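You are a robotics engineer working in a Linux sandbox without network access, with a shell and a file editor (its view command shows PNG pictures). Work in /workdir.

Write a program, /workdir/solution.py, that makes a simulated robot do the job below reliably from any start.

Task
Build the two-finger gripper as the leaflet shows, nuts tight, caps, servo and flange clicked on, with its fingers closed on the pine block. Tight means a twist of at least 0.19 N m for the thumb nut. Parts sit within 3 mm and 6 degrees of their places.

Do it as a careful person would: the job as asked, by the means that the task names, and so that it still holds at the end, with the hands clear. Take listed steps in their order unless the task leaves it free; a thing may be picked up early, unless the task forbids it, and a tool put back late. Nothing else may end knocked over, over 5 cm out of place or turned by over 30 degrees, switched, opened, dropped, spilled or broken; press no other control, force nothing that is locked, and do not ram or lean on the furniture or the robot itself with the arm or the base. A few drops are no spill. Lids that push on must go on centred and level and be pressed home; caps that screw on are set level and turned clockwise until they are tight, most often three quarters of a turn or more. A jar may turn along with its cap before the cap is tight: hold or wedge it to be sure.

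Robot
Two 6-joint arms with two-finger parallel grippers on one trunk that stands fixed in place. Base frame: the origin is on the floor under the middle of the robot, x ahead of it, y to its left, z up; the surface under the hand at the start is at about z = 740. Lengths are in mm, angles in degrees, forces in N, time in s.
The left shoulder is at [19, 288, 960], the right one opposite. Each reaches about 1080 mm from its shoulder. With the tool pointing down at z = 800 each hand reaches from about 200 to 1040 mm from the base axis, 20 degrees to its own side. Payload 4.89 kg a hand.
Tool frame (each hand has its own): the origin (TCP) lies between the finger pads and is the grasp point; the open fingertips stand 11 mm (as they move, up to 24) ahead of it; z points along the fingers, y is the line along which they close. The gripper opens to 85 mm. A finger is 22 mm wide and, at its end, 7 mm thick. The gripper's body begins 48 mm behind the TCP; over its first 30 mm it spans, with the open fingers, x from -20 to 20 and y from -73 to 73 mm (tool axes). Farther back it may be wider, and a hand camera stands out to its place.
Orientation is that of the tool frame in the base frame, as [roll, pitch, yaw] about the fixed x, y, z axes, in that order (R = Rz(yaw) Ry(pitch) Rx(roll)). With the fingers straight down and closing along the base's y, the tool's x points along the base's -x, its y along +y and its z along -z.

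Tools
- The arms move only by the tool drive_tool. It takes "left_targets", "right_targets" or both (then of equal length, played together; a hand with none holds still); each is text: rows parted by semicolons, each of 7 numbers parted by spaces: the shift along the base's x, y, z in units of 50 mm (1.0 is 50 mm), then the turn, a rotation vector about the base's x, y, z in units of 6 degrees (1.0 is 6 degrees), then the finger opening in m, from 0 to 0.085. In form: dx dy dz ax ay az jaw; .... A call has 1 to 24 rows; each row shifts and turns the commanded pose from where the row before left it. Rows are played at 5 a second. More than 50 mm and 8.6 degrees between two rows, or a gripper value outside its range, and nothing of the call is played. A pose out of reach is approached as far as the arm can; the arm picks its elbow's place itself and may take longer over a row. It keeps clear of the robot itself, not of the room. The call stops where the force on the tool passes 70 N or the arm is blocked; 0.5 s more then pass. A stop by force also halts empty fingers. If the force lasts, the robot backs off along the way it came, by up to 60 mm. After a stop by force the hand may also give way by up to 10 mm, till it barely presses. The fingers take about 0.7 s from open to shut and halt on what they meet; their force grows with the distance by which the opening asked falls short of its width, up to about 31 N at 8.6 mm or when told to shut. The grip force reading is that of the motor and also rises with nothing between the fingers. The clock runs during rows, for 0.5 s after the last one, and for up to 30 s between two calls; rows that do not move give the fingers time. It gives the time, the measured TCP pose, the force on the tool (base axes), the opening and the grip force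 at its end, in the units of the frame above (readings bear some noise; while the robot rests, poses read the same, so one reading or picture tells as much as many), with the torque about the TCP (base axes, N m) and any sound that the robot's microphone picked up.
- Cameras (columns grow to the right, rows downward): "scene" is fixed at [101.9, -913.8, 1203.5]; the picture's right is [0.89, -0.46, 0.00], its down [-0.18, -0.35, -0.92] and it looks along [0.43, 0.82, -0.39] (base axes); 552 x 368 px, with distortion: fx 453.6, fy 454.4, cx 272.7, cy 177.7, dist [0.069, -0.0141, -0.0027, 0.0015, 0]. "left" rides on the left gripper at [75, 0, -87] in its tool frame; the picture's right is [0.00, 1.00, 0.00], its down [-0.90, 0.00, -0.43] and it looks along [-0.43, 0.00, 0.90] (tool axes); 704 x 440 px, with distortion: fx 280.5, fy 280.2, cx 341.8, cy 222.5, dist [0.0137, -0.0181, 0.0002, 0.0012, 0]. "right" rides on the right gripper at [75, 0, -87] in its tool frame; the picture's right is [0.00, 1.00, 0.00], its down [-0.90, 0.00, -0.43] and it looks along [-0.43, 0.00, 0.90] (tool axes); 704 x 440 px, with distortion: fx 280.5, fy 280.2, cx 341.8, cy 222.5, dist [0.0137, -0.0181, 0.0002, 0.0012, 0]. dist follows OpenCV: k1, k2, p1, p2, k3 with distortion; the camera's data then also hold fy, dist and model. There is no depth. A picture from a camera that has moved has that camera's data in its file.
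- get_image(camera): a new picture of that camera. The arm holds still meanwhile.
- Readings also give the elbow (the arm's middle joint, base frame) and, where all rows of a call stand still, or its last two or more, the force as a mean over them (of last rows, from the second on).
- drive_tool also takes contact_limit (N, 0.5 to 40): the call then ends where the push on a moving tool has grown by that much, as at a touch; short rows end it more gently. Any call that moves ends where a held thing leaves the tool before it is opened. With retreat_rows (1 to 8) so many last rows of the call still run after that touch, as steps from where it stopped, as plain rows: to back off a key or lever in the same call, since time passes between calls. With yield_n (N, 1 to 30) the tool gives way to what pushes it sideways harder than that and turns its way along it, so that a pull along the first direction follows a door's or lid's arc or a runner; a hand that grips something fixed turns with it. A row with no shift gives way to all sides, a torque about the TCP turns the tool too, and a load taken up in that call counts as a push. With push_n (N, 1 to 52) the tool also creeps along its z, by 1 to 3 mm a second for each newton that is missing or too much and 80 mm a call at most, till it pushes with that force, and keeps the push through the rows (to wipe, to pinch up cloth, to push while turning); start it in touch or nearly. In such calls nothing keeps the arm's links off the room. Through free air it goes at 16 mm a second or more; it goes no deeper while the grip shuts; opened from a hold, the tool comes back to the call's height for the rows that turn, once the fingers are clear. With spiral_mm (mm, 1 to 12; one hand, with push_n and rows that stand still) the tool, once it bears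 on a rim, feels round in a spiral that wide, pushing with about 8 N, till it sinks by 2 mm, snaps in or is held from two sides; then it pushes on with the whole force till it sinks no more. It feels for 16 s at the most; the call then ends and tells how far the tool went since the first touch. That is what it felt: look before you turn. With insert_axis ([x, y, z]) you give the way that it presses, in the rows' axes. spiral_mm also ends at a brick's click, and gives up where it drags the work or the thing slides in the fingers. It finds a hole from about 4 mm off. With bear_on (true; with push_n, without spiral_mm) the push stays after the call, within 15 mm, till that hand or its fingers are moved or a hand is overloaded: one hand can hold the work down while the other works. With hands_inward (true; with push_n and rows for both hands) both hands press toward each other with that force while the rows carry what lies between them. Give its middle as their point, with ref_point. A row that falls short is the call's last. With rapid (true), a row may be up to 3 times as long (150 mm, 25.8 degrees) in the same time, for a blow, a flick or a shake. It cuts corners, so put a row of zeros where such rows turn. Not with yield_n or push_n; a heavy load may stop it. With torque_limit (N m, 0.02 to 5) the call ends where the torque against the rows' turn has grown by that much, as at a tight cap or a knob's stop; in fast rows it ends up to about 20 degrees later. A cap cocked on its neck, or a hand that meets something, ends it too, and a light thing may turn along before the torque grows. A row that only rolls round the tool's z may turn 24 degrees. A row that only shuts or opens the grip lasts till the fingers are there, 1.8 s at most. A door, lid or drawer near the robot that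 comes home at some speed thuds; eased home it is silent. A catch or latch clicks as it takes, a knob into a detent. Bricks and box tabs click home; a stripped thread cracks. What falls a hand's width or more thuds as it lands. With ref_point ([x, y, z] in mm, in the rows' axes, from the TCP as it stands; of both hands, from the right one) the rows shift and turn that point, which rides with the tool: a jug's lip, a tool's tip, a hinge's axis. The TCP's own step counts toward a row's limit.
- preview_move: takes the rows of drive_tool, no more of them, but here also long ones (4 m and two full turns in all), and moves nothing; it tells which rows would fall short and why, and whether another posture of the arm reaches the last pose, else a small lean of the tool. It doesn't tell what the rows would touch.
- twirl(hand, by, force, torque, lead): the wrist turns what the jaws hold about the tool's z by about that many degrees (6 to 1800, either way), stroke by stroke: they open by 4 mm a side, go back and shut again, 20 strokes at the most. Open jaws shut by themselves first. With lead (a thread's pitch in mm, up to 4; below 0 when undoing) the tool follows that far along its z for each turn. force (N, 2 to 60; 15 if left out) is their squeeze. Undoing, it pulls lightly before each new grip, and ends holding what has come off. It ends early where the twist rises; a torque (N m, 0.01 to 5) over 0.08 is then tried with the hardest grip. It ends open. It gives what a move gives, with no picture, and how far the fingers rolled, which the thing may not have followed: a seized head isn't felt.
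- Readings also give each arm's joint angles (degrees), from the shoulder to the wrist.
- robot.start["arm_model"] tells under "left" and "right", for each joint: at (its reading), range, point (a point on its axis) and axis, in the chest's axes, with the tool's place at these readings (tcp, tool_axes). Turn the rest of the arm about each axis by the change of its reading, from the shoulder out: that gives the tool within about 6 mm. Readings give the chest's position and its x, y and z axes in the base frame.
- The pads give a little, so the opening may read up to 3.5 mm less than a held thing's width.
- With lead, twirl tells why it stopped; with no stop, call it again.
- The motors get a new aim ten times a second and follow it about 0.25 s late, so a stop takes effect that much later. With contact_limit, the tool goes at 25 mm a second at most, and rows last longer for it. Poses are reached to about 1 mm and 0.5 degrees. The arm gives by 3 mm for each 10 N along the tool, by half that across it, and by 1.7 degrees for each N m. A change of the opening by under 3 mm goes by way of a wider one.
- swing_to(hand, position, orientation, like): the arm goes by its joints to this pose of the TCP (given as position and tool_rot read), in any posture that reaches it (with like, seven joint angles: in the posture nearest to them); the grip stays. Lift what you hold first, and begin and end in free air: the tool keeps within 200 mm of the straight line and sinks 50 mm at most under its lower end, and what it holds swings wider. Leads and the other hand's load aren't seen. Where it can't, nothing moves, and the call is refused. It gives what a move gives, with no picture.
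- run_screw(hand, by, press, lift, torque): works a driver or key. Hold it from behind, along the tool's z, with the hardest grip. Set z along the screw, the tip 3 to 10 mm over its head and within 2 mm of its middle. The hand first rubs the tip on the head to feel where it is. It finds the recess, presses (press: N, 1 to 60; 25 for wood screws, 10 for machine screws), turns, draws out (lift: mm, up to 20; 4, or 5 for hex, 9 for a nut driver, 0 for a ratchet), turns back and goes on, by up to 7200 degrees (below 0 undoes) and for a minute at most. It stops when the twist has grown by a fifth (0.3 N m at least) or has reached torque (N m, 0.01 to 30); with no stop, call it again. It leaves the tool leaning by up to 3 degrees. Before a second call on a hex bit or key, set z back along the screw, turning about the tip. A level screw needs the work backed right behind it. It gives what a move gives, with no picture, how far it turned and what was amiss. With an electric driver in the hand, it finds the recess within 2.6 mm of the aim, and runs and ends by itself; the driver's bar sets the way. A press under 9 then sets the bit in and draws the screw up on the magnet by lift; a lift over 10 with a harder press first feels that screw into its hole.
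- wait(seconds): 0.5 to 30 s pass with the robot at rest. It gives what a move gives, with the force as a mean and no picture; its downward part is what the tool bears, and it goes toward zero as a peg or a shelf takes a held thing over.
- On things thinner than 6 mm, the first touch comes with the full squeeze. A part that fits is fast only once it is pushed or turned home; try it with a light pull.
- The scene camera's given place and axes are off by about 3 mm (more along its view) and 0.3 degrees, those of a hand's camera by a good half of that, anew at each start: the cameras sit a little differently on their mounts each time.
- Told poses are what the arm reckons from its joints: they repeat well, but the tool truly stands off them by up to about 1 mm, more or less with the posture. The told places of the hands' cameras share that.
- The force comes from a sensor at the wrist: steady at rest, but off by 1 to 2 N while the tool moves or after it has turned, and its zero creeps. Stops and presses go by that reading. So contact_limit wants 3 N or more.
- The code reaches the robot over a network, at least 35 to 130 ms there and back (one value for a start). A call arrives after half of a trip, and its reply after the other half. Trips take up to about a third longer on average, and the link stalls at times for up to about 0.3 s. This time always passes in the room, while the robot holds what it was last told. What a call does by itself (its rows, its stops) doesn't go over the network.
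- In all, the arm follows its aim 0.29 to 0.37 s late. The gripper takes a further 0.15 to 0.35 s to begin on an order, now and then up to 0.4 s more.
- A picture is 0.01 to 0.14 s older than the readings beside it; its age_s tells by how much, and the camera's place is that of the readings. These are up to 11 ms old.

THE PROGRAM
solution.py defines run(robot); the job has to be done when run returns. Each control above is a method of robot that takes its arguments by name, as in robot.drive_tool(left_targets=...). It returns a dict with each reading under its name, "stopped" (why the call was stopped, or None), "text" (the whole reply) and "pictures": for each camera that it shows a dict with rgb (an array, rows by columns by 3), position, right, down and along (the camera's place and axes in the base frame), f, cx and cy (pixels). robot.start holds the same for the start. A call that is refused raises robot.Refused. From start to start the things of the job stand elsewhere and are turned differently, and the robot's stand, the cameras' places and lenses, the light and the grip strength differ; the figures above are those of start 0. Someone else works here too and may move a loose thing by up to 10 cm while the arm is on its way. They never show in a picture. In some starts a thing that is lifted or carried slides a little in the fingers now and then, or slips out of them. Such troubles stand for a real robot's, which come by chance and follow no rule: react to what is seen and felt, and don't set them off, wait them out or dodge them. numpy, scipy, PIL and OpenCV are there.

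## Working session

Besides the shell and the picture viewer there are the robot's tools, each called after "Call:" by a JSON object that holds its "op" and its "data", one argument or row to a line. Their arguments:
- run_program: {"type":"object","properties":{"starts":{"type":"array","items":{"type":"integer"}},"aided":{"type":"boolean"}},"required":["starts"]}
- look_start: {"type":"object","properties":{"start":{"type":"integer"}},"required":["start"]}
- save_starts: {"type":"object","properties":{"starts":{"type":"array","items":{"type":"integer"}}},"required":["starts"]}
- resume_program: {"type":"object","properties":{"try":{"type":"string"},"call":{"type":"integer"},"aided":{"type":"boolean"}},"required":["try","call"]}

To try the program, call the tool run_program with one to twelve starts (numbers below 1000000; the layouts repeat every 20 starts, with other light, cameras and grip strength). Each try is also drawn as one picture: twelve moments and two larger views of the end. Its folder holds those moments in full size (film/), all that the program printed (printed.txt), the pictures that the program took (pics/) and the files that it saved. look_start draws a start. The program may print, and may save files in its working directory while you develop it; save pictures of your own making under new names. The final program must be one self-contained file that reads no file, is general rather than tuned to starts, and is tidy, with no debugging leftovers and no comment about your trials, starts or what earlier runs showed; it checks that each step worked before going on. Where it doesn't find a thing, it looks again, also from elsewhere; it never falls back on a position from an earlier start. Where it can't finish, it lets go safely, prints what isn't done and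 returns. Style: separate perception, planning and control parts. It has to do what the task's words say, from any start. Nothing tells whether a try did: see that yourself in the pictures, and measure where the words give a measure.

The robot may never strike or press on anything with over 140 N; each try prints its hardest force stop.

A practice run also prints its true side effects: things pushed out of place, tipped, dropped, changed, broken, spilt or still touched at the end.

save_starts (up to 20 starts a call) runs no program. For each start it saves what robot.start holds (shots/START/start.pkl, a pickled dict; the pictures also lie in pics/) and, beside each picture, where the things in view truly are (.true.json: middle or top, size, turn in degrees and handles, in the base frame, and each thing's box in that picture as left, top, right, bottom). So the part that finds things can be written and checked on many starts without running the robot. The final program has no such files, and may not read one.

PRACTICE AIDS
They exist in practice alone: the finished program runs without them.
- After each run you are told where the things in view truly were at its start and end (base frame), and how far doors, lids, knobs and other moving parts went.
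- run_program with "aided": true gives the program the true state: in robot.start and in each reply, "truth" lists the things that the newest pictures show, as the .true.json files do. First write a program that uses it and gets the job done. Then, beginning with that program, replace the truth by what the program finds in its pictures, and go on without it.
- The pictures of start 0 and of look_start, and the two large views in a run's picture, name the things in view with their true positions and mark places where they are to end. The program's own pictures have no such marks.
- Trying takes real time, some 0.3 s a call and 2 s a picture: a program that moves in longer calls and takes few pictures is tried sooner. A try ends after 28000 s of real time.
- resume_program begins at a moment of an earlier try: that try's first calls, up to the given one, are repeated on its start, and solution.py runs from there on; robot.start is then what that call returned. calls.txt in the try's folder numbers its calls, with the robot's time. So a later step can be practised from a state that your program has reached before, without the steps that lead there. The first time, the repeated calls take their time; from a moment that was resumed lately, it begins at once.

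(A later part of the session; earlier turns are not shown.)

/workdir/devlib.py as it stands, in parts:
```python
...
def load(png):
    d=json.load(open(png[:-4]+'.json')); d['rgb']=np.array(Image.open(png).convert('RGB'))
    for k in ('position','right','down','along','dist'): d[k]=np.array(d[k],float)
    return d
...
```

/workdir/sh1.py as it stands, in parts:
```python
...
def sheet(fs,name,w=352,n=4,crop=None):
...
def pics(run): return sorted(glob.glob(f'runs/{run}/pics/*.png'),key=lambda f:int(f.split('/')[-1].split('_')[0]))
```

Call:
{"op": "run_program", "data": {
  "starts": [172,173,174,175,176,177,178,179,180,181,182,183]
}}

```text
start 172: the program ran to its end; ended at 1251 s after 526 calls; force stops 0; side effects: none; picture: runs/043_start172/film.png
truly, at the start (base frame, mm): blue gear link middle [555.0, 632.0, 754.0], turned -161.0 degrees; plain link middle [680.0, 330.0, 754.0], turned 108.0 degrees; blue finger middle [579.0, 439.0, 756.0], turned -43.0 degrees; finger pad middle [462.0, 385.0, 752.0], turned -119.0 degrees; red gear link middle [701.0, -181.0, 754.0], turned 101.0 degrees; plain link middle [578.0, -138.0, 754.0], turned -177.0 degrees; red finger middle [505.0, -224.0, 756.0], turned -92.0 degrees; finger pad middle [527.0, -403.0, 752.0], turned 71.0 degrees; drive pinion middle [402.0, 123.0, 752.0], turned 38.0 degrees; gear cover middle [819.0, 452.0, 747.0], turned -62.0 degrees; pine block middle [601.0, -313.0, 786.0], turned -9.0 degrees; pivot cap middle [449.0, 327.0, 748.0], turned 31.0 degrees; pivot cap middle [529.0, 358.0, 748.0], turned 122.0 degrees; thumb nut middle [454.0, 38.0, 749.0], turned 132.0 degrees; pivot cap middle [381.0, -109.0, 748.0], turned 132.0 degrees; pivot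 cap middle [463.0, -37.0, 748.0], turned 15.0 degrees
truly, at the end (base frame, mm): blue gear link middle [628.0, 124.0, 770.0], turned -60.0 degrees; plain link middle [621.0, 79.0, 770.0], turned -60.0 degrees; blue finger middle [640.0, 39.0, 782.0], turned -90.0 degrees; finger pad middle [557.0, -5.0, 788.0], turned 90.0 degrees; plain link middle [569.0, 80.0, 770.0], turned -120.0 degrees; finger pad middle [632.0, -6.0, 788.0], turned 90.0 degrees; drive pinion middle [607.0, 177.0, 768.0], turned 99.0 degrees; gear cover middle [595.0, 152.0, 774.0], turned -90.0 degrees; pine block middle [595.0, -25.0, 796.0], turned 90.0 degrees; thumb nut middle [595.0, 222.0, 783.0], turned -150.0 degrees; pivot cap middle [635.0, 56.0, 784.0], turned -177.0 degrees; pivot cap middle [647.0, 93.0, 784.0], turned 67.0 degrees; thumb nut middle [595.0, 82.0, 783.0], turned 116.0 degrees; servo motor middle [607.0, 167.0, 796.0], turned -90.0 degrees; wrist flange middle [595.0, 262.0, 782.0], turned -90.0 degrees

start 173: the program ran to its end; ended at 1245 s after 554 calls; force stops 0; side effects: none; picture: runs/043_start173/film.png
truly, at the start (base frame, mm): blue gear link middle [700.0, 352.0, 754.0], turned -56.0 degrees; plain link middle [639.0, 154.0, 754.0], turned -86.0 degrees; blue finger middle [508.0, 326.0, 756.0], turned -22.0 degrees; finger pad middle [350.0, 14.0, 752.0], turned -151.0 degrees; red gear link middle [587.0, -272.0, 754.0], turned -165.0 degrees; plain link middle [289.0, -35.0, 754.0], turned -109.0 degrees; red finger middle [439.0, -277.0, 756.0], turned -26.0 degrees; finger pad middle [319.0, -334.0, 752.0], turned -115.0 degrees; drive pinion middle [396.0, 295.0, 752.0], turned 89.0 degrees; gear cover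 middle [590.0, 471.0, 747.0], turned 1.0 degrees; pine block middle [393.0, -494.0, 786.0], turned -75.0 degrees; pivot cap middle [325.0, 195.0, 748.0], turned -31.0 degrees; pivot cap middle [351.0, 252.0, 748.0], turned -24.0 degrees; thumb nut middle [294.0, -125.0, 749.0], turned 102.0 degrees; pivot cap middle [344.0, -90.0, 748.0], turned -34.0 degrees; pivot cap middle [460.0, -350.0, 748.0], turned -174.0 degrees
truly, at the end (base frame, mm): blue gear link middle [528.0, 24.0, 770.0], turned -59.0 degrees; plain link middle [521.0, -21.0, 770.0], turned -59.0 degrees; blue finger middle [541.0, -61.0, 782.0], turned -90.0 degrees; finger pad middle [458.0, -105.0, 788.0], turned 90.0 degrees; red gear link middle [462.0, 24.0, 770.0], turned -121.0 degrees; plain link middle [469.0, -21.0, 770.0], turned -120.0 degrees; red finger middle [450.0, -61.0, 782.0], turned -89.0 degrees; finger pad middle [533.0, -106.0, 788.0], turned -90.0 degrees; gear cover middle [495.0, 52.0, 774.0], turned -90.0 degrees; pine block middle [495.0, -125.0, 796.0], turned -90.0 degrees; pivot cap middle [535.0, -44.0, 784.0], turned -129.0 degrees; pivot cap middle [547.0, -7.0, 784.0], turned -63.0 degrees; thumb nut middle [495.0, -18.0, 783.0], turned 75.0 degrees; pivot cap middle [455.0, -44.0, 784.0], turned 6.0 degrees; pivot cap middle [443.0, -7.0, 784.0], turned -103.0 degrees; thumb nut middle [495.0, 122.0, 783.0], turned 161.0 degrees

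start 174: the program ran to its end; ended at 1335 s after 575 calls; force stops 0; side effects: none; picture: runs/043_start174/film.png
truly, at the start (base frame, mm): blue gear link middle [629.0, 376.0, 754.0], turned -133.0 degrees; plain link middle [334.0, 11.0, 754.0], turned -16.0 degrees; blue finger middle [478.0, 328.0, 756.0], turned -97.0 degrees; finger pad middle [285.0, 391.0, 752.0], turned -2.0 degrees; red gear link middle [609.0, -45.0, 754.0], turned 94.0 degrees; plain link middle [583.0, -168.0, 754.0], turned -5.0 degrees; red finger middle [567.0, -338.0, 756.0], turned -71.0 degrees; finger pad middle [356.0, -315.0, 752.0], turned -109.0 degrees; drive pinion middle [354.0, 157.0, 752.0], turned -94.0 degrees; gear cover middle [416.0, 519.0, 747.0], turned -166.0 degrees; pine block middle [496.0, -484.0, 786.0], turned 119.0 degrees; pivot cap middle [333.0, 431.0, 748.0], turned 169.0 degrees; pivot cap middle [387.0, -68.0, 748.0], turned -38.0 degrees; thumb nut middle [349.0, 297.0, 749.0], turned 162.0 degrees; pivot cap middle [333.0, -49.0, 748.0], turned -135.0 degrees; pivot cap middle [401.0, -200.0, 748.0], turned -102.0 degrees
truly, at the end (base frame, mm): blue gear link middle [528.0, 74.0, 770.0], turned -59.0 degrees; plain link middle [469.0, 30.0, 770.0], turned -121.0 degrees; blue finger middle [541.0, -12.0, 782.0], turned -90.0 degrees; finger pad middle [533.0, -56.0, 788.0], turned 90.0 degrees; red gear link middle [461.0, 75.0, 770.0], turned -121.0 degrees; plain link middle [521.0, 29.0, 770.0], turned -59.0 degrees; red finger middle [450.0, -11.0, 782.0], turned -89.0 degrees; finger pad middle [458.0, -55.0, 788.0], turned -90.0 degrees; gear cover middle [495.0, 101.0, 774.0], turned -90.0 degrees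; pine block middle [496.0, -75.0, 796.0], turned 90.0 degrees; pivot cap middle [535.0, 6.0, 784.0], turned 42.0 degrees; pivot cap middle [547.0, 43.0, 784.0], turned -18.0 degrees; thumb nut middle [495.0, 32.0, 783.0], turned 103.0 degrees; pivot cap middle [443.0, 43.0, 784.0], turned -49.0 degrees; pivot cap middle [455.0, 6.0, 784.0], turned -45.0 degrees; thumb nut middle [495.0, 172.0, 783.0], turned 45.0 degrees

start 175: the program ran to its end; ended at 1280 s after 528 calls; force stops 0; side effects: none; picture: runs/043_start175/film.png
truly, at the start (base frame, mm): blue gear link middle [658.0, 279.0, 754.0], turned 5.0 degrees; plain link middle [795.0, 304.0, 754.0], turned -139.0 degrees; blue finger middle [548.0, 330.0, 756.0], turned -85.0 degrees; finger pad middle [761.0, 397.0, 752.0], turned -62.0 degrees; red gear link middle [728.0, -304.0, 754.0], turned 75.0 degrees; plain link middle [631.0, -470.0, 754.0], turned -65.0 degrees; red finger middle [543.0, -354.0, 756.0], turned 23.0 degrees; finger pad middle [758.0, -422.0, 752.0], turned -8.0 degrees; drive pinion middle [462.0, 215.0, 752.0], turned 157.0 degrees; gear cover middle [531.0, 481.0, 747.0], turned -31.0 degrees; pine block middle [519.0, -544.0, 786.0], turned 50.0 degrees; pivot cap middle [415.0, -49.0, 748.0], turned -124.0 degrees; pivot cap middle [679.0, 200.0, 748.0], turned -163.0 degrees; thumb nut middle [474.0, -42.0, 749.0], turned 155.0 degrees; pivot cap middle [494.0, -245.0, 748.0], turned 102.0 degrees; pivot cap middle [423.0, -258.0, 748.0], turned -78.0 degrees
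truly, at the end (base frame, mm): blue gear link middle [628.0, 24.0, 770.0], turned -60.0 degrees; plain link middle [621.0, -21.0, 770.0], turned -60.0 degrees; blue finger middle [640.0, -62.0, 782.0], turned -90.0 degrees; finger pad middle [558.0, -105.0, 788.0], turned 90.0 degrees; red gear link middle [562.0, 24.0, 770.0], turned -122.0 degrees; plain link middle [569.0, -20.0, 770.0], turned -121.0 degrees; red finger middle [549.0, -61.0, 782.0], turned -89.0 degrees; gear cover middle [595.0, 53.0, 774.0], turned -90.0 degrees; pine block middle [595.0, -125.0, 796.0], turned 90.0 degrees; pivot cap middle [555.0, -44.0, 784.0], turned -98.0 degrees; pivot cap middle [634.0, -45.0, 784.0], turned 126.0 degrees; thumb nut middle [595.0, -18.0, 783.0], turned 131.0 degrees; pivot cap middle [647.0, -8.0, 784.0], turned 62.0 degrees; pivot cap middle [542.0, -7.0, 784.0], turned -25.0 degrees; servo motor middle [607.0, 68.0, 796.0], turned -90.0 degrees

start 176: the program ran to its end; ended at 1116 s after 499 calls; force stops 0; side effects: none; picture: runs/043_start176/film.png
truly, at the start (base frame, mm): blue gear link middle [649.0, 341.0, 754.0], turned -3.0 degrees; plain link middle [715.0, 214.0, 754.0], turned -37.0 degrees; blue finger middle [422.0, 397.0, 756.0], turned 64.0 degrees; finger pad middle [605.0, 506.0, 752.0], turned -69.0 degrees; red gear link middle [735.0, -141.0, 754.0], turned -59.0 degrees; plain link middle [672.0, -274.0, 754.0], turned -39.0 degrees; red finger middle [448.0, -104.0, 756.0], turned -87.0 degrees; finger pad middle [465.0, -244.0, 752.0], turned -61.0 degrees; drive pinion middle [432.0, 60.0, 752.0], turned -95.0 degrees; gear cover middle [587.0, 603.0, 747.0], turned 9.0 degrees; pine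 block middle [475.0, -353.0, 786.0], turned 155.0 degrees; pivot cap middle [397.0, 148.0, 748.0], turned 117.0 degrees; pivot cap middle [418.0, 299.0, 748.0], turned -168.0 degrees; thumb nut middle [563.0, 324.0, 749.0], turned -94.0 degrees; pivot cap middle [740.0, -31.0, 748.0], turned 48.0 degrees; pivot cap middle [387.0, -81.0, 748.0], turned 44.0 degrees
truly, at the end (base frame, mm): blue gear link middle [628.0, 124.0, 770.0], turned -60.0 degrees; plain link middle [568.0, 80.0, 770.0], turned -122.0 degrees; blue finger middle [640.0, 38.0, 782.0], turned -91.0 degrees; finger pad middle [556.0, -5.0, 788.0], turned 90.0 degrees; red gear link middle [561.0, 125.0, 770.0], turned -121.0 degrees; plain link middle [621.0, 79.0, 770.0], turned -60.0 degrees; red finger middle [548.0, 39.0, 782.0], turned -90.0 degrees; finger pad middle [632.0, -6.0, 788.0], turned -90.0 degrees; drive pinion middle [607.0, 177.0, 769.0], turned -10.0 degrees; gear cover middle [595.0, 151.0, 774.0], turned -90.0 degrees; pine block middle [594.0, -25.0, 796.0], turned 90.0 degrees; pivot cap middle [542.0, 93.0, 784.0], turned -172.0 degrees; pivot cap middle [554.0, 56.0, 784.0], turned 172.0 degrees; thumb nut middle [595.0, 222.0, 783.0], turned -42.0 degrees; pivot cap middle [634.0, 55.0, 784.0], turned 38.0 degrees; pivot cap middle [647.0, 92.0, 784.0], turned 64.0 degrees

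start 177: the program ran to its end; ended at 1161 s after 499 calls; force stops 0; side effects: none; picture: runs/043_start177/film.png
truly, at the start (base frame, mm): blue gear link middle [506.0, 327.0, 754.0], turned -91.0 degrees; plain link middle [329.0, 357.0, 754.0], turned 97.0 degrees; blue finger middle [569.0, 236.0, 756.0], turned -178.0 degrees; finger pad middle [680.0, 259.0, 752.0], turned 76.0 degrees; red gear link middle [535.0, -248.0, 754.0], turned -143.0 degrees; plain link middle [664.0, -83.0, 754.0], turned -48.0 degrees; red finger middle [488.0, -382.0, 756.0], turned -171.0 degrees; finger pad middle [364.0, -510.0, 752.0], turned -165.0 degrees; drive pinion middle [688.0, 106.0, 752.0], turned 27.0 degrees; gear cover middle [467.0, 472.0, 747.0], turned -140.0 degrees; pine block middle [615.0, -416.0, 786.0], turned 102.0 degrees; pivot cap middle [432.0, 236.0, 748.0], turned 174.0 degrees; pivot cap middle [424.0, -73.0, 748.0], turned 76.0 degrees; thumb nut middle [396.0, -151.0, 749.0], turned 34.0 degrees; pivot cap middle [386.0, -38.0, 748.0], turned 124.0 degrees; pivot cap middle [388.0, -458.0, 748.0], turned -55.0 degrees
truly, at the end (base frame, mm): blue gear link middle [578.0, 24.0, 770.0], turned -59.0 degrees; plain link middle [571.0, -21.0, 770.0], turned -59.0 degrees; blue finger middle [591.0, -61.0, 782.0], turned -90.0 degrees; finger pad middle [583.0, -106.0, 788.0], turned -90.0 degrees; red gear link middle [512.0, 25.0, 770.0], turned -121.0 degrees; plain link middle [519.0, -21.0, 770.0], turned -120.0 degrees; red finger middle [500.0, -61.0, 782.0], turned -89.0 degrees; finger pad middle [508.0, -105.0, 788.0], turned -90.0 degrees; gear cover middle [545.0, 52.0, 774.0], turned -90.0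 degrees; pine block middle [546.0, -125.0, 796.0], turned 90.0 degrees; pivot cap middle [505.0, -44.0, 784.0], turned 112.0 degrees; pivot cap middle [585.0, -44.0, 784.0], turned 64.0 degrees; thumb nut middle [545.0, -18.0, 783.0], turned 30.0 degrees; pivot cap middle [493.0, -7.0, 784.0], turned 18.0 degrees; pivot cap middle [597.0, -7.0, 784.0], turned -7.0 degrees; thumb nut middle [545.0, 122.0, 783.0], turned -46.0 degrees

start 178: the program ran to its end; ended at 1405 s after 568 calls; force stops 0; side effects: none; picture: runs/043_start178/film.png
truly, at the start (base frame, mm): blue gear link middle [711.0, 389.0, 754.0], turned -9.0 degrees; plain link middle [362.0, 262.0, 754.0], turned 154.0 degrees; blue finger middle [508.0, 283.0, 756.0], turned 167.0 degrees; finger pad middle [374.0, 321.0, 752.0], turned 92.0 degrees; red gear link middle [640.0, -367.0, 754.0], turned -102.0 degrees; plain link middle [509.0, -321.0, 754.0], turned 10.0 degrees; red finger middle [398.0, -464.0, 756.0], turned 96.0 degrees; finger pad middle [548.0, -183.0, 752.0], turned 14.0 degrees; drive pinion middle [369.0, -224.0, 752.0], turned 116.0 degrees; gear cover middle [603.0, 560.0, 747.0], turned -51.0 degrees; pine block middle [504.0, -452.0, 786.0], turned 180.0 degrees; pivot cap middle [386.0, 382.0, 748.0], turned 71.0 degrees; pivot cap middle [392.0, 203.0, 748.0], turned 155.0 degrees; thumb nut middle [620.0, 281.0, 749.0], turned 154.0 degrees; pivot cap middle [456.0, -219.0, 748.0], turned -17.0 degrees; pivot cap middle [355.0, -147.0, 748.0], turned 153.0 degrees
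truly, at the end (base frame, mm): blue gear link middle [579.0, 74.0, 770.0], turned -58.0 degrees; plain link middle [571.0, 30.0, 770.0], turned -58.0 degrees; blue finger middle [591.0, -11.0, 782.0], turned -91.0 degrees; finger pad middle [583.0, -55.0, 788.0], turned -90.0 degrees; red gear link middle [512.0, 74.0, 770.0], turned -120.0 degrees; plain link middle [519.0, 29.0, 770.0], turned -120.0 degrees; red finger middle [500.0, -12.0, 782.0], turned -89.0 degrees; finger pad middle [508.0, -56.0, 788.0], turned 90.0 degrees; gear cover middle [545.0, 102.0, 774.0], turned -90.0 degrees; pine block middle [546.0, -75.0, 796.0], turned 90.0 degrees; pivot cap middle [505.0, 5.0, 784.0], turned 22.0 degrees; pivot cap middle [493.0, 42.0, 784.0], turned -148.0 degrees; thumb nut middle [545.0, 172.0, 783.0], turned -169.0 degrees; pivot cap middle [598.0, 43.0, 784.0], turned -58.0 degrees; pivot cap middle [586.0, 6.0, 784.0], turned -142.0 degrees; thumb nut middle [545.0, 32.0, 783.0], turned 92.0 degrees

start 179: the program ran to its end; ended at 1203 s after 541 calls; force stops 0; side effects: none; picture: runs/043_start179/film.png
truly, at the start (base frame, mm): blue gear link middle [697.0, 488.0, 754.0], turned 65.0 degrees; plain link middle [388.0, 449.0, 754.0], turned 79.0 degrees; blue finger middle [531.0, 424.0, 756.0], turned 56.0 degrees; finger pad middle [398.0, 207.0, 752.0], turned 109.0 degrees; red gear link middle [594.0, -243.0, 754.0], turned -16.0 degrees; plain link middle [459.0, -331.0, 754.0], turned -66.0 degrees; red finger middle [669.0, -431.0, 756.0], turned 86.0 degrees; finger pad middle [525.0, -169.0, 752.0], turned -179.0 degrees; drive pinion middle [713.0, 56.0, 752.0], turned 56.0 degrees; gear cover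 middle [516.0, 582.0, 747.0], turned 29.0 degrees; pine block middle [422.0, -195.0, 786.0], turned -164.0 degrees; pivot cap middle [728.0, 207.0, 748.0], turned -66.0 degrees; pivot cap middle [443.0, 391.0, 748.0], turned -73.0 degrees; thumb nut middle [787.0, 349.0, 749.0], turned -176.0 degrees; pivot cap middle [462.0, 37.0, 748.0], turned 43.0 degrees; pivot cap middle [430.0, -67.0, 748.0], turned 152.0 degrees
truly, at the end (base frame, mm): blue gear link middle [629.0, 124.0, 770.0], turned -58.0 degrees; plain link middle [621.0, 80.0, 770.0], turned -59.0 degrees; blue finger middle [641.0, 39.0, 782.0], turned -91.0 degrees; finger pad middle [557.0, -5.0, 788.0], turned -90.0 degrees; red gear link middle [561.0, 124.0, 770.0], turned -122.0 degrees; plain link middle [569.0, 80.0, 770.0], turned -122.0 degrees; red finger middle [549.0, 39.0, 782.0], turned -89.0 degrees; finger pad middle [632.0, -5.0, 788.0], turned -90.0 degrees; gear cover middle [595.0, 152.0, 774.0], turned -90.0 degrees; pine block middle [594.0, -25.0, 796.0], turned -90.0 degrees; pivot cap middle [635.0, 56.0, 784.0], turned -62.0 degrees; pivot cap middle [554.0, 56.0, 784.0], turned -92.0 degrees; thumb nut middle [595.0, 82.0, 783.0], turned 128.0 degrees; pivot cap middle [542.0, 93.0, 784.0], turned 109.0 degrees; pivot cap middle [648.0, 93.0, 784.0], turned 173.0 degrees; thumb nut middle [595.0, 222.0, 783.0], turned 70.0 degrees

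start 180: the program ran to its end; ended at 1246 s after 536 calls; force stops 0; side effects: none; picture: runs/043_start180/film.png
truly, at the start (base frame, mm): blue gear link middle [634.0, 258.0, 754.0], turned -97.0 degrees; plain link middle [645.0, 93.0, 754.0], turned 78.0 degrees; blue finger middle [379.0, 376.0, 756.0], turned -88.0 degrees; finger pad middle [444.0, 510.0, 752.0], turned -44.0 degrees; red gear link middle [599.0, -393.0, 754.0], turned 5.0 degrees; plain link middle [332.0, -60.0, 754.0], turned -9.0 degrees; red finger middle [505.0, -260.0, 756.0], turned 20.0 degrees; finger pad middle [466.0, -498.0, 752.0], turned 132.0 degrees; drive pinion middle [352.0, -118.0, 752.0], turned 160.0 degrees; gear cover middle [626.0, 419.0, 747.0], turned -154.0 degrees; pine block middle [453.0, -404.0, 786.0], turned -92.0 degrees; pivot cap middle [360.0, 8.0, 748.0], turned 128.0 degrees; pivot cap middle [361.0, 192.0, 748.0], turned 32.0 degrees; thumb nut middle [392.0, -207.0, 749.0], turned 164.0 degrees; pivot cap middle [369.0, -302.0, 748.0], turned -111.0 degrees; pivot cap middle [601.0, -325.0, 748.0], turned -31.0 degrees
truly, at the end (base frame, mm): blue gear link middle [529.0, 74.0, 770.0], turned -58.0 degrees; plain link middle [522.0, 29.0, 770.0], turned -58.0 degrees; blue finger middle [542.0, -11.0, 782.0], turned -91.0 degrees; finger pad middle [458.0, -55.0, 788.0], turned 91.0 degrees; red gear link middle [461.0, 74.0, 770.0], turned -122.0 degrees; plain link middle [469.0, 30.0, 770.0], turned -121.0 degrees; red finger middle [449.0, -11.0, 782.0], turned -88.0 degrees; gear cover middle [495.0, 102.0, 774.0], turned -90.0 degrees; pine block middle [496.0, -75.0, 796.0], turned -90.0 degrees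; pivot cap middle [442.0, 43.0, 784.0], turned -162.0 degrees; pivot cap middle [455.0, 6.0, 784.0], turned -62.0 degrees; thumb nut middle [495.0, 172.0, 783.0], turned -180.0 degrees; pivot cap middle [548.0, 43.0, 784.0], turned -58.0 degrees; pivot cap middle [536.0, 6.0, 784.0], turned 20.0 degrees; thumb nut middle [495.0, 32.0, 783.0], turned -78.0 degrees; servo motor middle [507.0, 117.0, 796.0], turned -90.0 degrees

start 181: the program ran to its end; ended at 1380 s after 606 calls; force stops 0; side effects: none; picture: runs/043_start181/film.png
truly, at the start (base frame, mm): blue gear link middle [573.0, 322.0, 754.0], turned 66.0 degrees; plain link middle [736.0, 205.0, 754.0], turned 49.0 degrees; blue finger middle [426.0, 165.0, 756.0], turned -52.0 degrees; finger pad middle [639.0, 157.0, 752.0], turned 169.0 degrees; red gear link middle [426.0, -309.0, 754.0], turned 66.0 degrees; plain link middle [489.0, -498.0, 754.0], turned 19.0 degrees; red finger middle [437.0, -415.0, 756.0], turned -14.0 degrees; finger pad middle [510.0, -571.0, 752.0], turned -170.0 degrees; drive pinion middle [446.0, 309.0, 752.0], turned -40.0 degrees; gear cover middle [642.0, 482.0, 747.0], turned -172.0 degrees; pine block middle [683.0, -336.0, 786.0], turned 115.0 degrees; pivot cap middle [739.0, 139.0, 748.0], turned -163.0 degrees; pivot cap middle [593.0, 208.0, 748.0], turned 4.0 degrees; thumb nut middle [417.0, 255.0, 749.0], turned -7.0 degrees; pivot cap middle [384.0, -34.0, 748.0], turned 179.0 degrees; pivot cap middle [471.0, -17.0, 748.0], turned 3.0 degrees
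truly, at the end (base frame, mm): blue gear link middle [628.0, -26.0, 770.0], turned -59.0 degrees; plain link middle [621.0, -71.0, 770.0], turned -59.0 degrees; blue finger middle [640.0, -111.0, 782.0], turned -91.0 degrees; finger pad middle [632.0, -156.0, 788.0], turned -90.0 degrees; red gear link middle [561.0, -25.0, 770.0], turned -121.0 degrees; plain link middle [569.0, -70.0, 770.0], turned -121.0 degrees; red finger middle [549.0, -111.0, 782.0], turned -89.0 degrees; finger pad middle [557.0, -155.0, 788.0], turned -90.0 degrees; gear cover middle [595.0, 2.0, 774.0], turned -90.0 degrees; pine block middle [595.0, -175.0, 796.0], turned 90.0 degrees; pivot cap middle [635.0, -94.0, 784.0], turned -43.0 degrees; pivot cap middle [647.0, -57.0, 784.0], turned 11.0 degrees; thumb nut middle [595.0, 72.0, 783.0], turned -149.0 degrees; pivot cap middle [542.0, -57.0, 784.0], turned -112.0 degrees; pivot cap middle [555.0, -94.0, 784.0], turned 13.0 degrees; thumb nut middle [595.0, -68.0, 783.0], turned 52.0 degrees

start 182: the program ran to its end; ended at 1289 s after 558 calls; force stops 0; side effects: none; picture: runs/043_start182/film.png
truly, at the start (base frame, mm): blue gear link middle [836.0, 249.0, 754.0], turned -19.0 degrees; plain link middle [414.0, 3.0, 754.0], turned 24.0 degrees; blue finger middle [588.0, 257.0, 756.0], turned -67.0 degrees; finger pad middle [395.0, -95.0, 752.0], turned -25.0 degrees; red gear link middle [459.0, -535.0, 754.0], turned 65.0 degrees; plain link middle [732.0, -352.0, 754.0], turned 71.0 degrees; red finger middle [467.0, -375.0, 756.0], turned 69.0 degrees; finger pad middle [588.0, -393.0, 752.0], turned 104.0 degrees; drive pinion middle [535.0, -275.0, 752.0], turned -99.0 degrees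; gear cover middle [648.0, 446.0, 747.0], turned -83.0 degrees; pine block middle [613.0, -481.0, 786.0], turned -170.0 degrees; pivot cap middle [412.0, 215.0, 748.0], turned 119.0 degrees; pivot cap middle [694.0, 237.0, 748.0], turned 35.0 degrees; thumb nut middle [493.0, 308.0, 749.0], turned -70.0 degrees; pivot cap middle [586.0, -277.0, 748.0], turned -18.0 degrees; pivot cap middle [400.0, -346.0, 748.0], turned 176.0 degrees
truly, at the end (base frame, mm): blue gear link middle [629.0, -26.0, 770.0], turned -58.0 degrees; plain link middle [569.0, -71.0, 770.0], turned -120.0 degrees; blue finger middle [641.0, -111.0, 782.0], turned -91.0 degrees; finger pad middle [633.0, -155.0, 788.0], turned -90.0 degrees; red gear link middle [562.0, -26.0, 770.0], turned -121.0 degrees; plain link middle [621.0, -70.0, 770.0], turned -59.0 degrees; red finger middle [550.0, -111.0, 782.0], turned -89.0 degrees; gear cover middle [595.0, 2.0, 774.0], turned -90.0 degrees; pine block middle [595.0, -175.0, 796.0], turned -90.0 degrees; pivot cap middle [648.0, -57.0, 784.0], turned 139.0 degrees; pivot cap middle [635.0, -94.0, 784.0], turned -6.0 degrees; thumb nut middle [595.0, 72.0, 783.0], turned -48.0 degrees; pivot cap middle [555.0, -94.0, 784.0], turned 83.0 degrees; pivot cap middle [543.0, -57.0, 784.0], turned -142.0 degrees; thumb nut middle [595.0, -68.0, 783.0], turned 142.0 degrees; servo motor middle [607.0, 17.0, 796.0], turned -90.0 degrees

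start 183: the program ran to its end; ended at 1415 s after 650 calls; force stops 0; side effects: none; picture: runs/043_start183/film.png
truly, at the start (base frame, mm): blue gear link middle [619.0, 290.0, 754.0], turned -122.0 degrees; plain link middle [277.0, 235.0, 754.0], turned -96.0 degrees; blue finger middle [385.0, 208.0, 756.0], turned 179.0 degrees; finger pad middle [523.0, 271.0, 752.0], turned 28.0 degrees; red gear link middle [633.0, -310.0, 754.0], turned 46.0 degrees; plain link middle [376.0, -200.0, 754.0], turned -56.0 degrees; red finger middle [416.0, -402.0, 756.0], turned -106.0 degrees; finger pad middle [310.0, -325.0, 752.0], turned 118.0 degrees; drive pinion middle [349.0, 86.0, 752.0], turned -88.0 degrees; gear cover middle [401.0, 355.0, 747.0], turned -144.0 degrees; pine block middle [653.0, -507.0, 786.0], turned 2.0 degrees; pivot cap middle [638.0, 16.0, 748.0], turned -140.0 degrees; pivot cap middle [497.0, 169.0, 748.0], turned -98.0 degrees; thumb nut middle [616.0, 128.0, 749.0], turned 143.0 degrees; pivot cap middle [385.0, -33.0, 748.0], turned -130.0 degrees; pivot cap middle [366.0, -139.0, 748.0], turned 51.0 degrees
truly, at the end (base frame, mm): plain link middle [469.0, -70.0, 770.0], turned -121.0 degrees; blue finger middle [541.0, -111.0, 782.0], turned -91.0 degrees; finger pad middle [457.0, -155.0, 788.0], turned -90.0 degrees; red gear link middle [462.0, -26.0, 770.0], turned -121.0 degrees; red finger middle [450.0, -111.0, 782.0], turned -89.0 degrees; finger pad middle [532.0, -155.0, 788.0], turned -90.0 degrees; gear cover middle [495.0, 1.0, 774.0], turned -90.0 degrees; pine block middle [495.0, -175.0, 796.0], turned 90.0 degrees; pivot cap middle [535.0, -94.0, 784.0], turned 174.0 degrees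; pivot cap middle [443.0, -57.0, 784.0], turned 124.0 degrees; thumb nut middle [495.0, -68.0, 783.0], turned 105.0 degrees; pivot cap middle [455.0, -94.0, 784.0], turned -133.0 degrees; pivot cap middle [547.0, -57.0, 784.0], turned 70.0 degrees; thumb nut middle [495.0, 72.0, 783.0], turned 36.0 degrees; servo motor middle [507.0, 17.0, 796.0], turned -90.0 degrees; wrist flange middle [495.0, 112.0, 782.0], turned -90.0 degrees
```

```bash
cd /workdir && export OMP_NUM_THREADS=1; cmp solution.py tmp/final_043.py && echo same; for s in $(seq 172 183); do echo "== $s"; cat runs/043_start$s/printed.txt | head -20; done; cat sh1.py
```

```text
same
== 172
== 173
== 174
== 175
== 176
== 177
== 178
== 179
== 180
== 181
== 182
== 183
import glob,json,re,sys,numpy as np,cv2
from PIL import Image,ImageDraw
def sheet(fs,name,w=352,n=4,crop=None):
    tiles=[]
    for f in fs:
        im=Image.open(f).convert('RGB')
        if crop: im=im.crop(crop)
        im=im.resize((w,w*im.size[1]//im.size[0]),Image.LANCZOS)
        ImageDraw.Draw(im).text((4,4),f.split('_start')[1][:3]+' '+f.split('/')[-1][:-4],fill=(255,0,255)); tiles.append(np.array(im))
    while len(tiles)%n: tiles.append(tiles[0]*0)
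    Image.fromarray(np.vstack([np.hstack(tiles[k:k+n]) for k in range(0,len(tiles),n)])).save(name)
def pics(run): return sorted(glob.glob(f'runs/{run}/pics/*.png'),key=lambda f:int(f.split('/')[-1].split('_')[0]))
```

```bash
cd /workdir && ls runs/043_start172 runs/043_start172/film; tail -5 runs/043_start172/calls.txt | cut -c1-300
```

```text
runs/043_start172:
calls.txt
film
film.png
pics
printed.txt
solution.py

runs/043_start172/film:
00_0s.png
01_34s.png
02_74s.png
03_102s.png
04_153s.png
05_193s.png
06_272s.png
07_407s.png
08_708s.png
09_873s.png
10_1135s.png
11_1251s.png
522 1243.2 s drive_tool
523 1243.3 s get_image
524 1245.5 s drive_tool
525 1245.5 s get_image
526 1251.0 s drive_tool
```

```bash
cd /workdir && export OMP_NUM_THREADS=1; python - <<'E'
from sh1 import sheet, pics
import glob
S=range(172,184)
sheet([pics(f'043_start{s}')[-1] for s in S],'tmp/a.png',w=520,n=3)
sheet([pics(f'043_start{s}')[-2] for s in S],'tmp/b.png',w=520,n=3)
sheet([sorted(glob.glob(f'runs/043_start{s}/film/*.png'))[-1] for s in S],'tmp/c.png',w=520,n=3)
E
```

```text
(no output)
```

View /workdir/tmp/a.png

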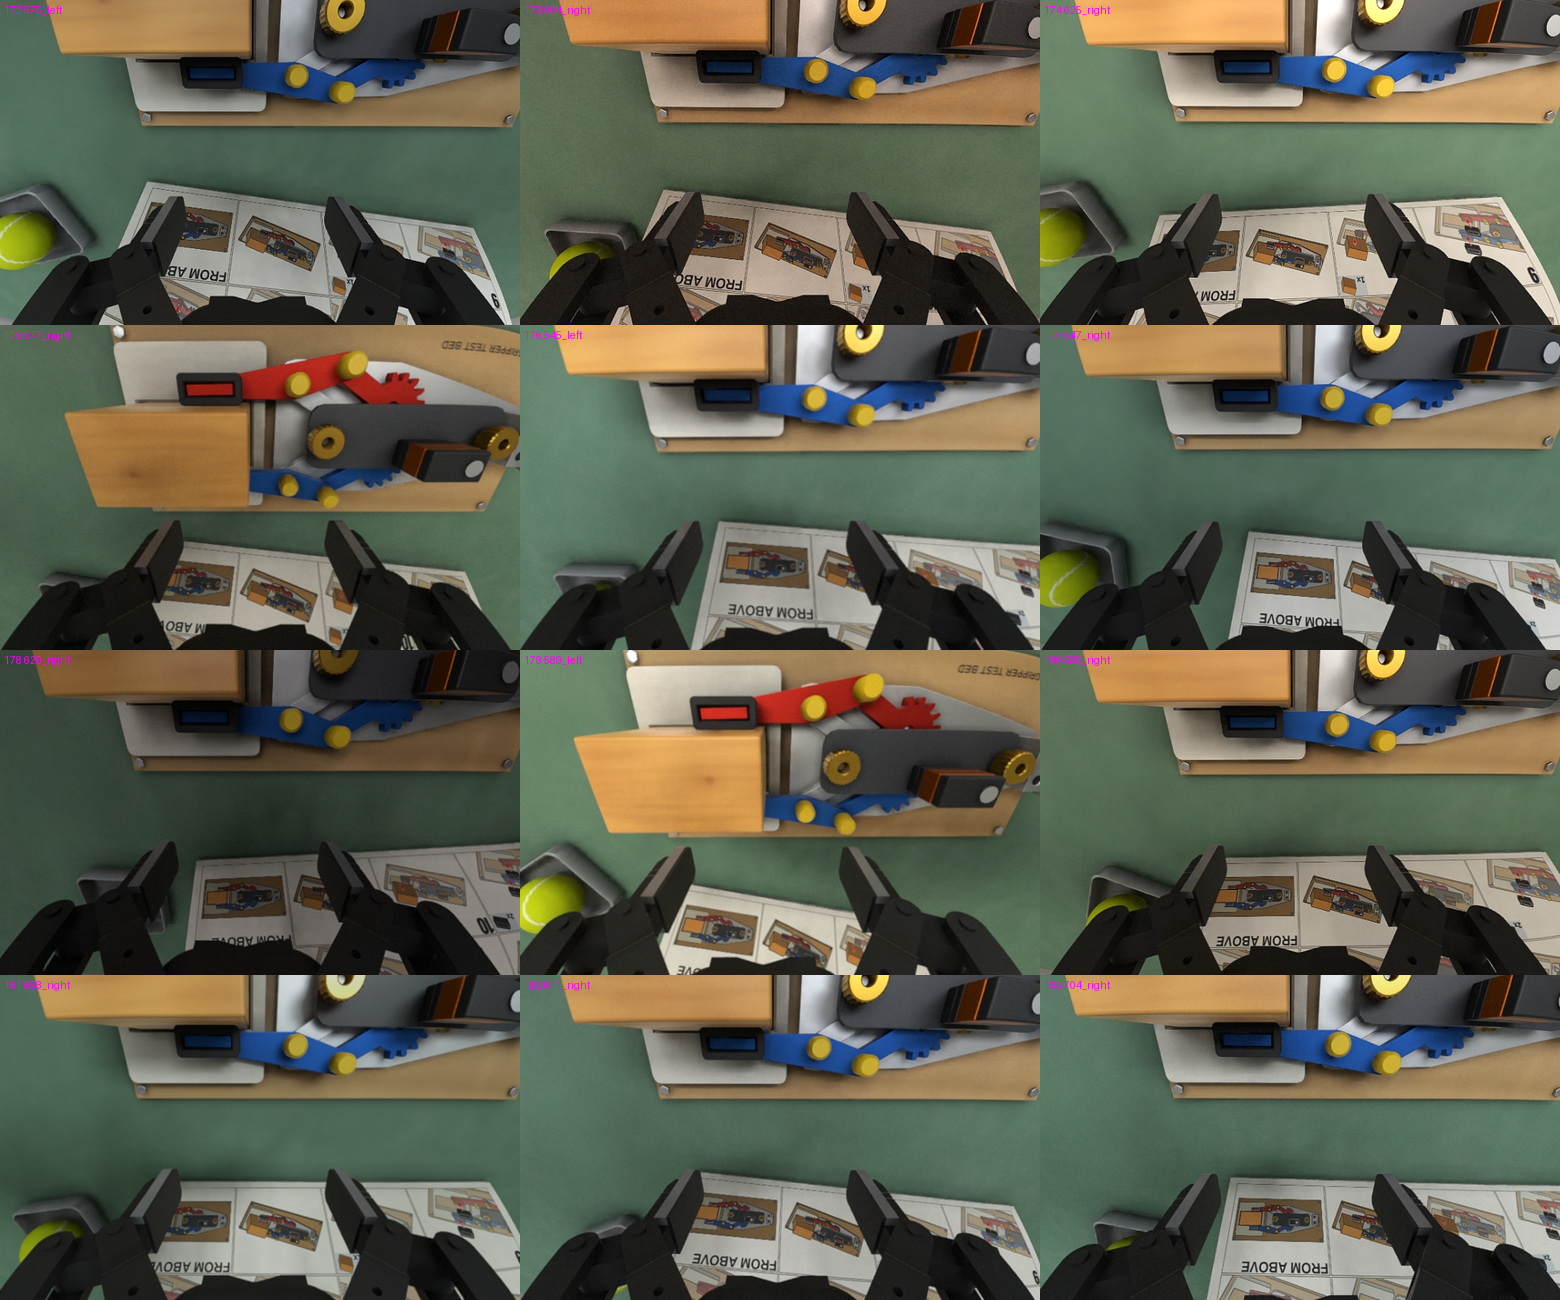

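View /workdir/tmp/c.png

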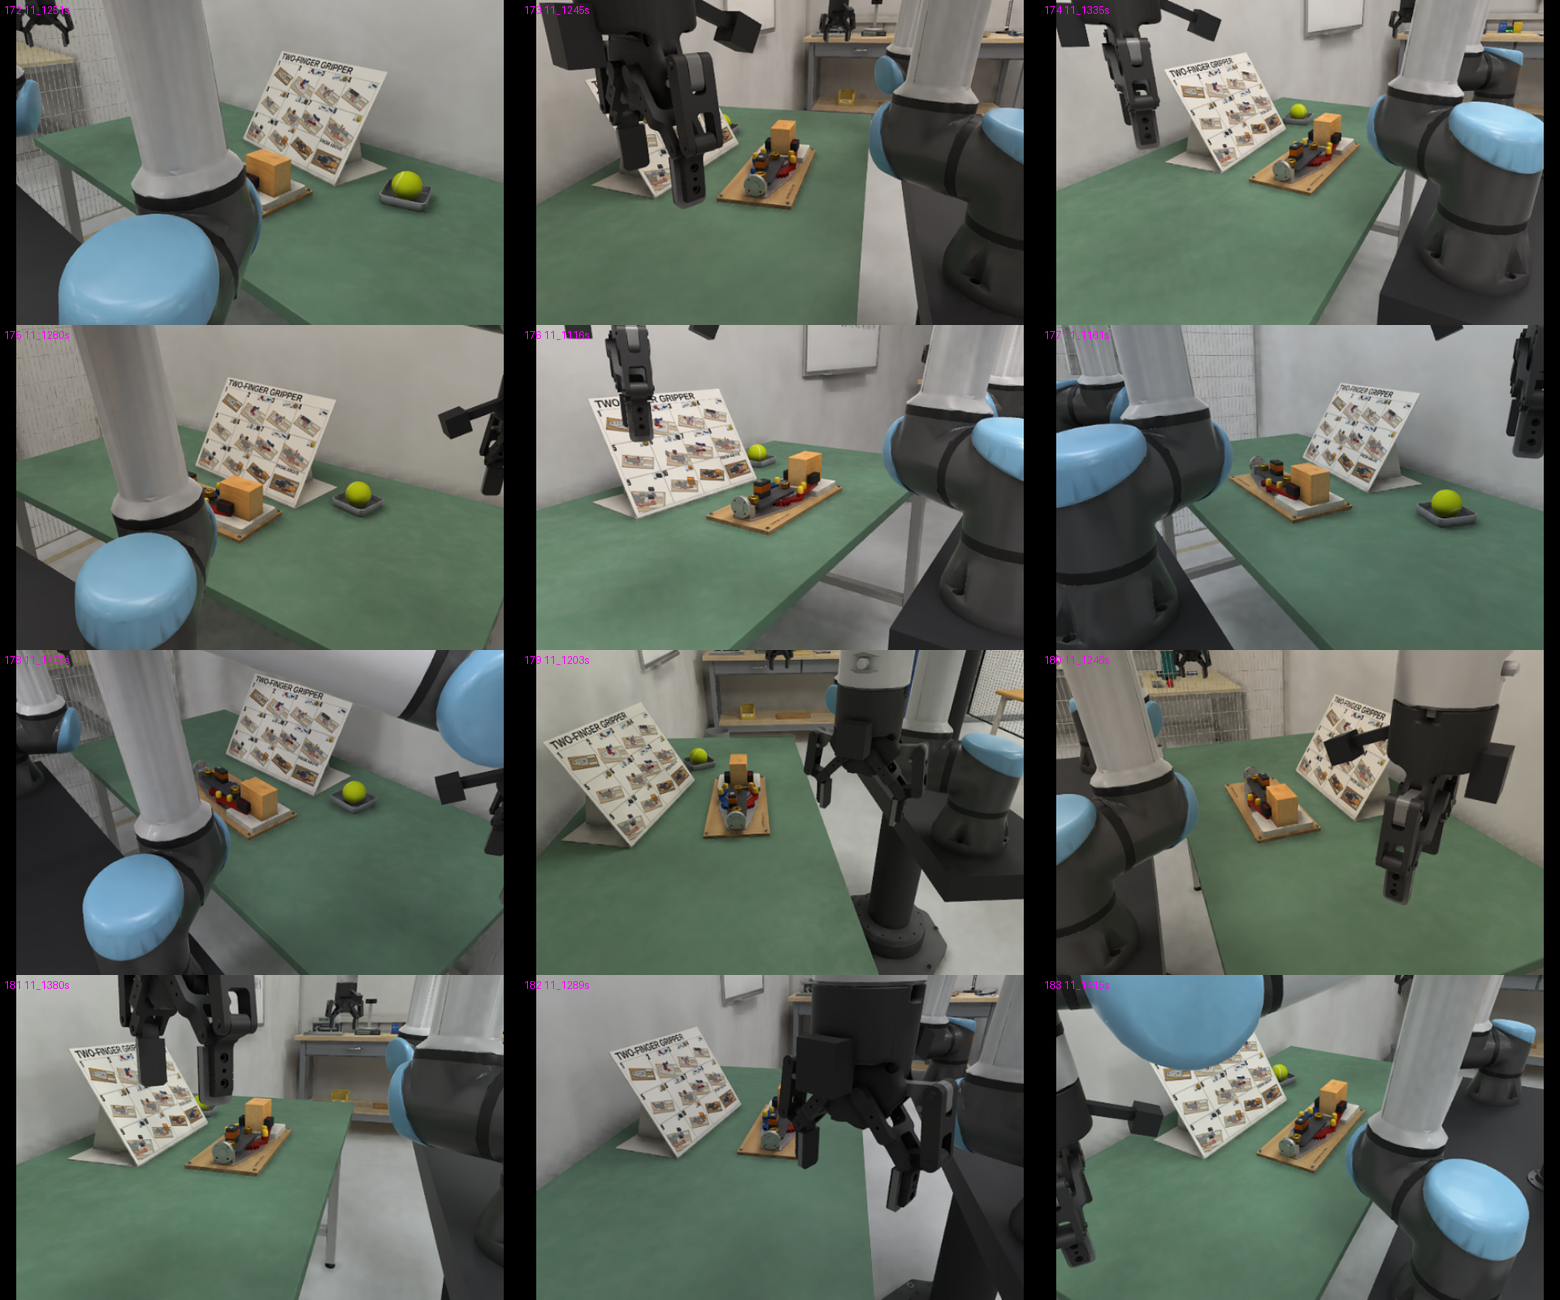

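```bash
cd /workdir && export OMP_NUM_THREADS=1; python - <<'E'
from sh1 import sheet, pics
import glob, json
fs=[]
for s in (175,180,182,173):
    fs+=pics(f'043_start{s}')[-2:]
sheet(fs,'tmp/a.png',w=760,n=2,crop=(120,0,440,170))
for s in range(172,184):
    P=pics(f'043_start{s}')
    n=0
    for p in P:
        try: j=json.load(open(p[:-4]+'.json'))
        except Exception: continue
        if abs(j['position'][2]-1026.3)<1.0: n+=1
    print(s,len(P),'search pics',n)
E
python - <<'E'
from PIL import Image
for s in (175,178,180):
    print(Image.open(f'/workdir/runs/043_start{s}/film.png').size)
E
```

```text
172 110 search pics 1
173 118 search pics 2
174 123 search pics 1
175 111 search pics 1
176 104 search pics 0
177 105 search pics 0
178 122 search pics 2
179 115 search pics 0
180 112 search pics 1
181 133 search pics 2
182 119 search pics 2
183 138 search pics 5
(1280, 1000)
(1280, 1000)
(1280, 1000)
```

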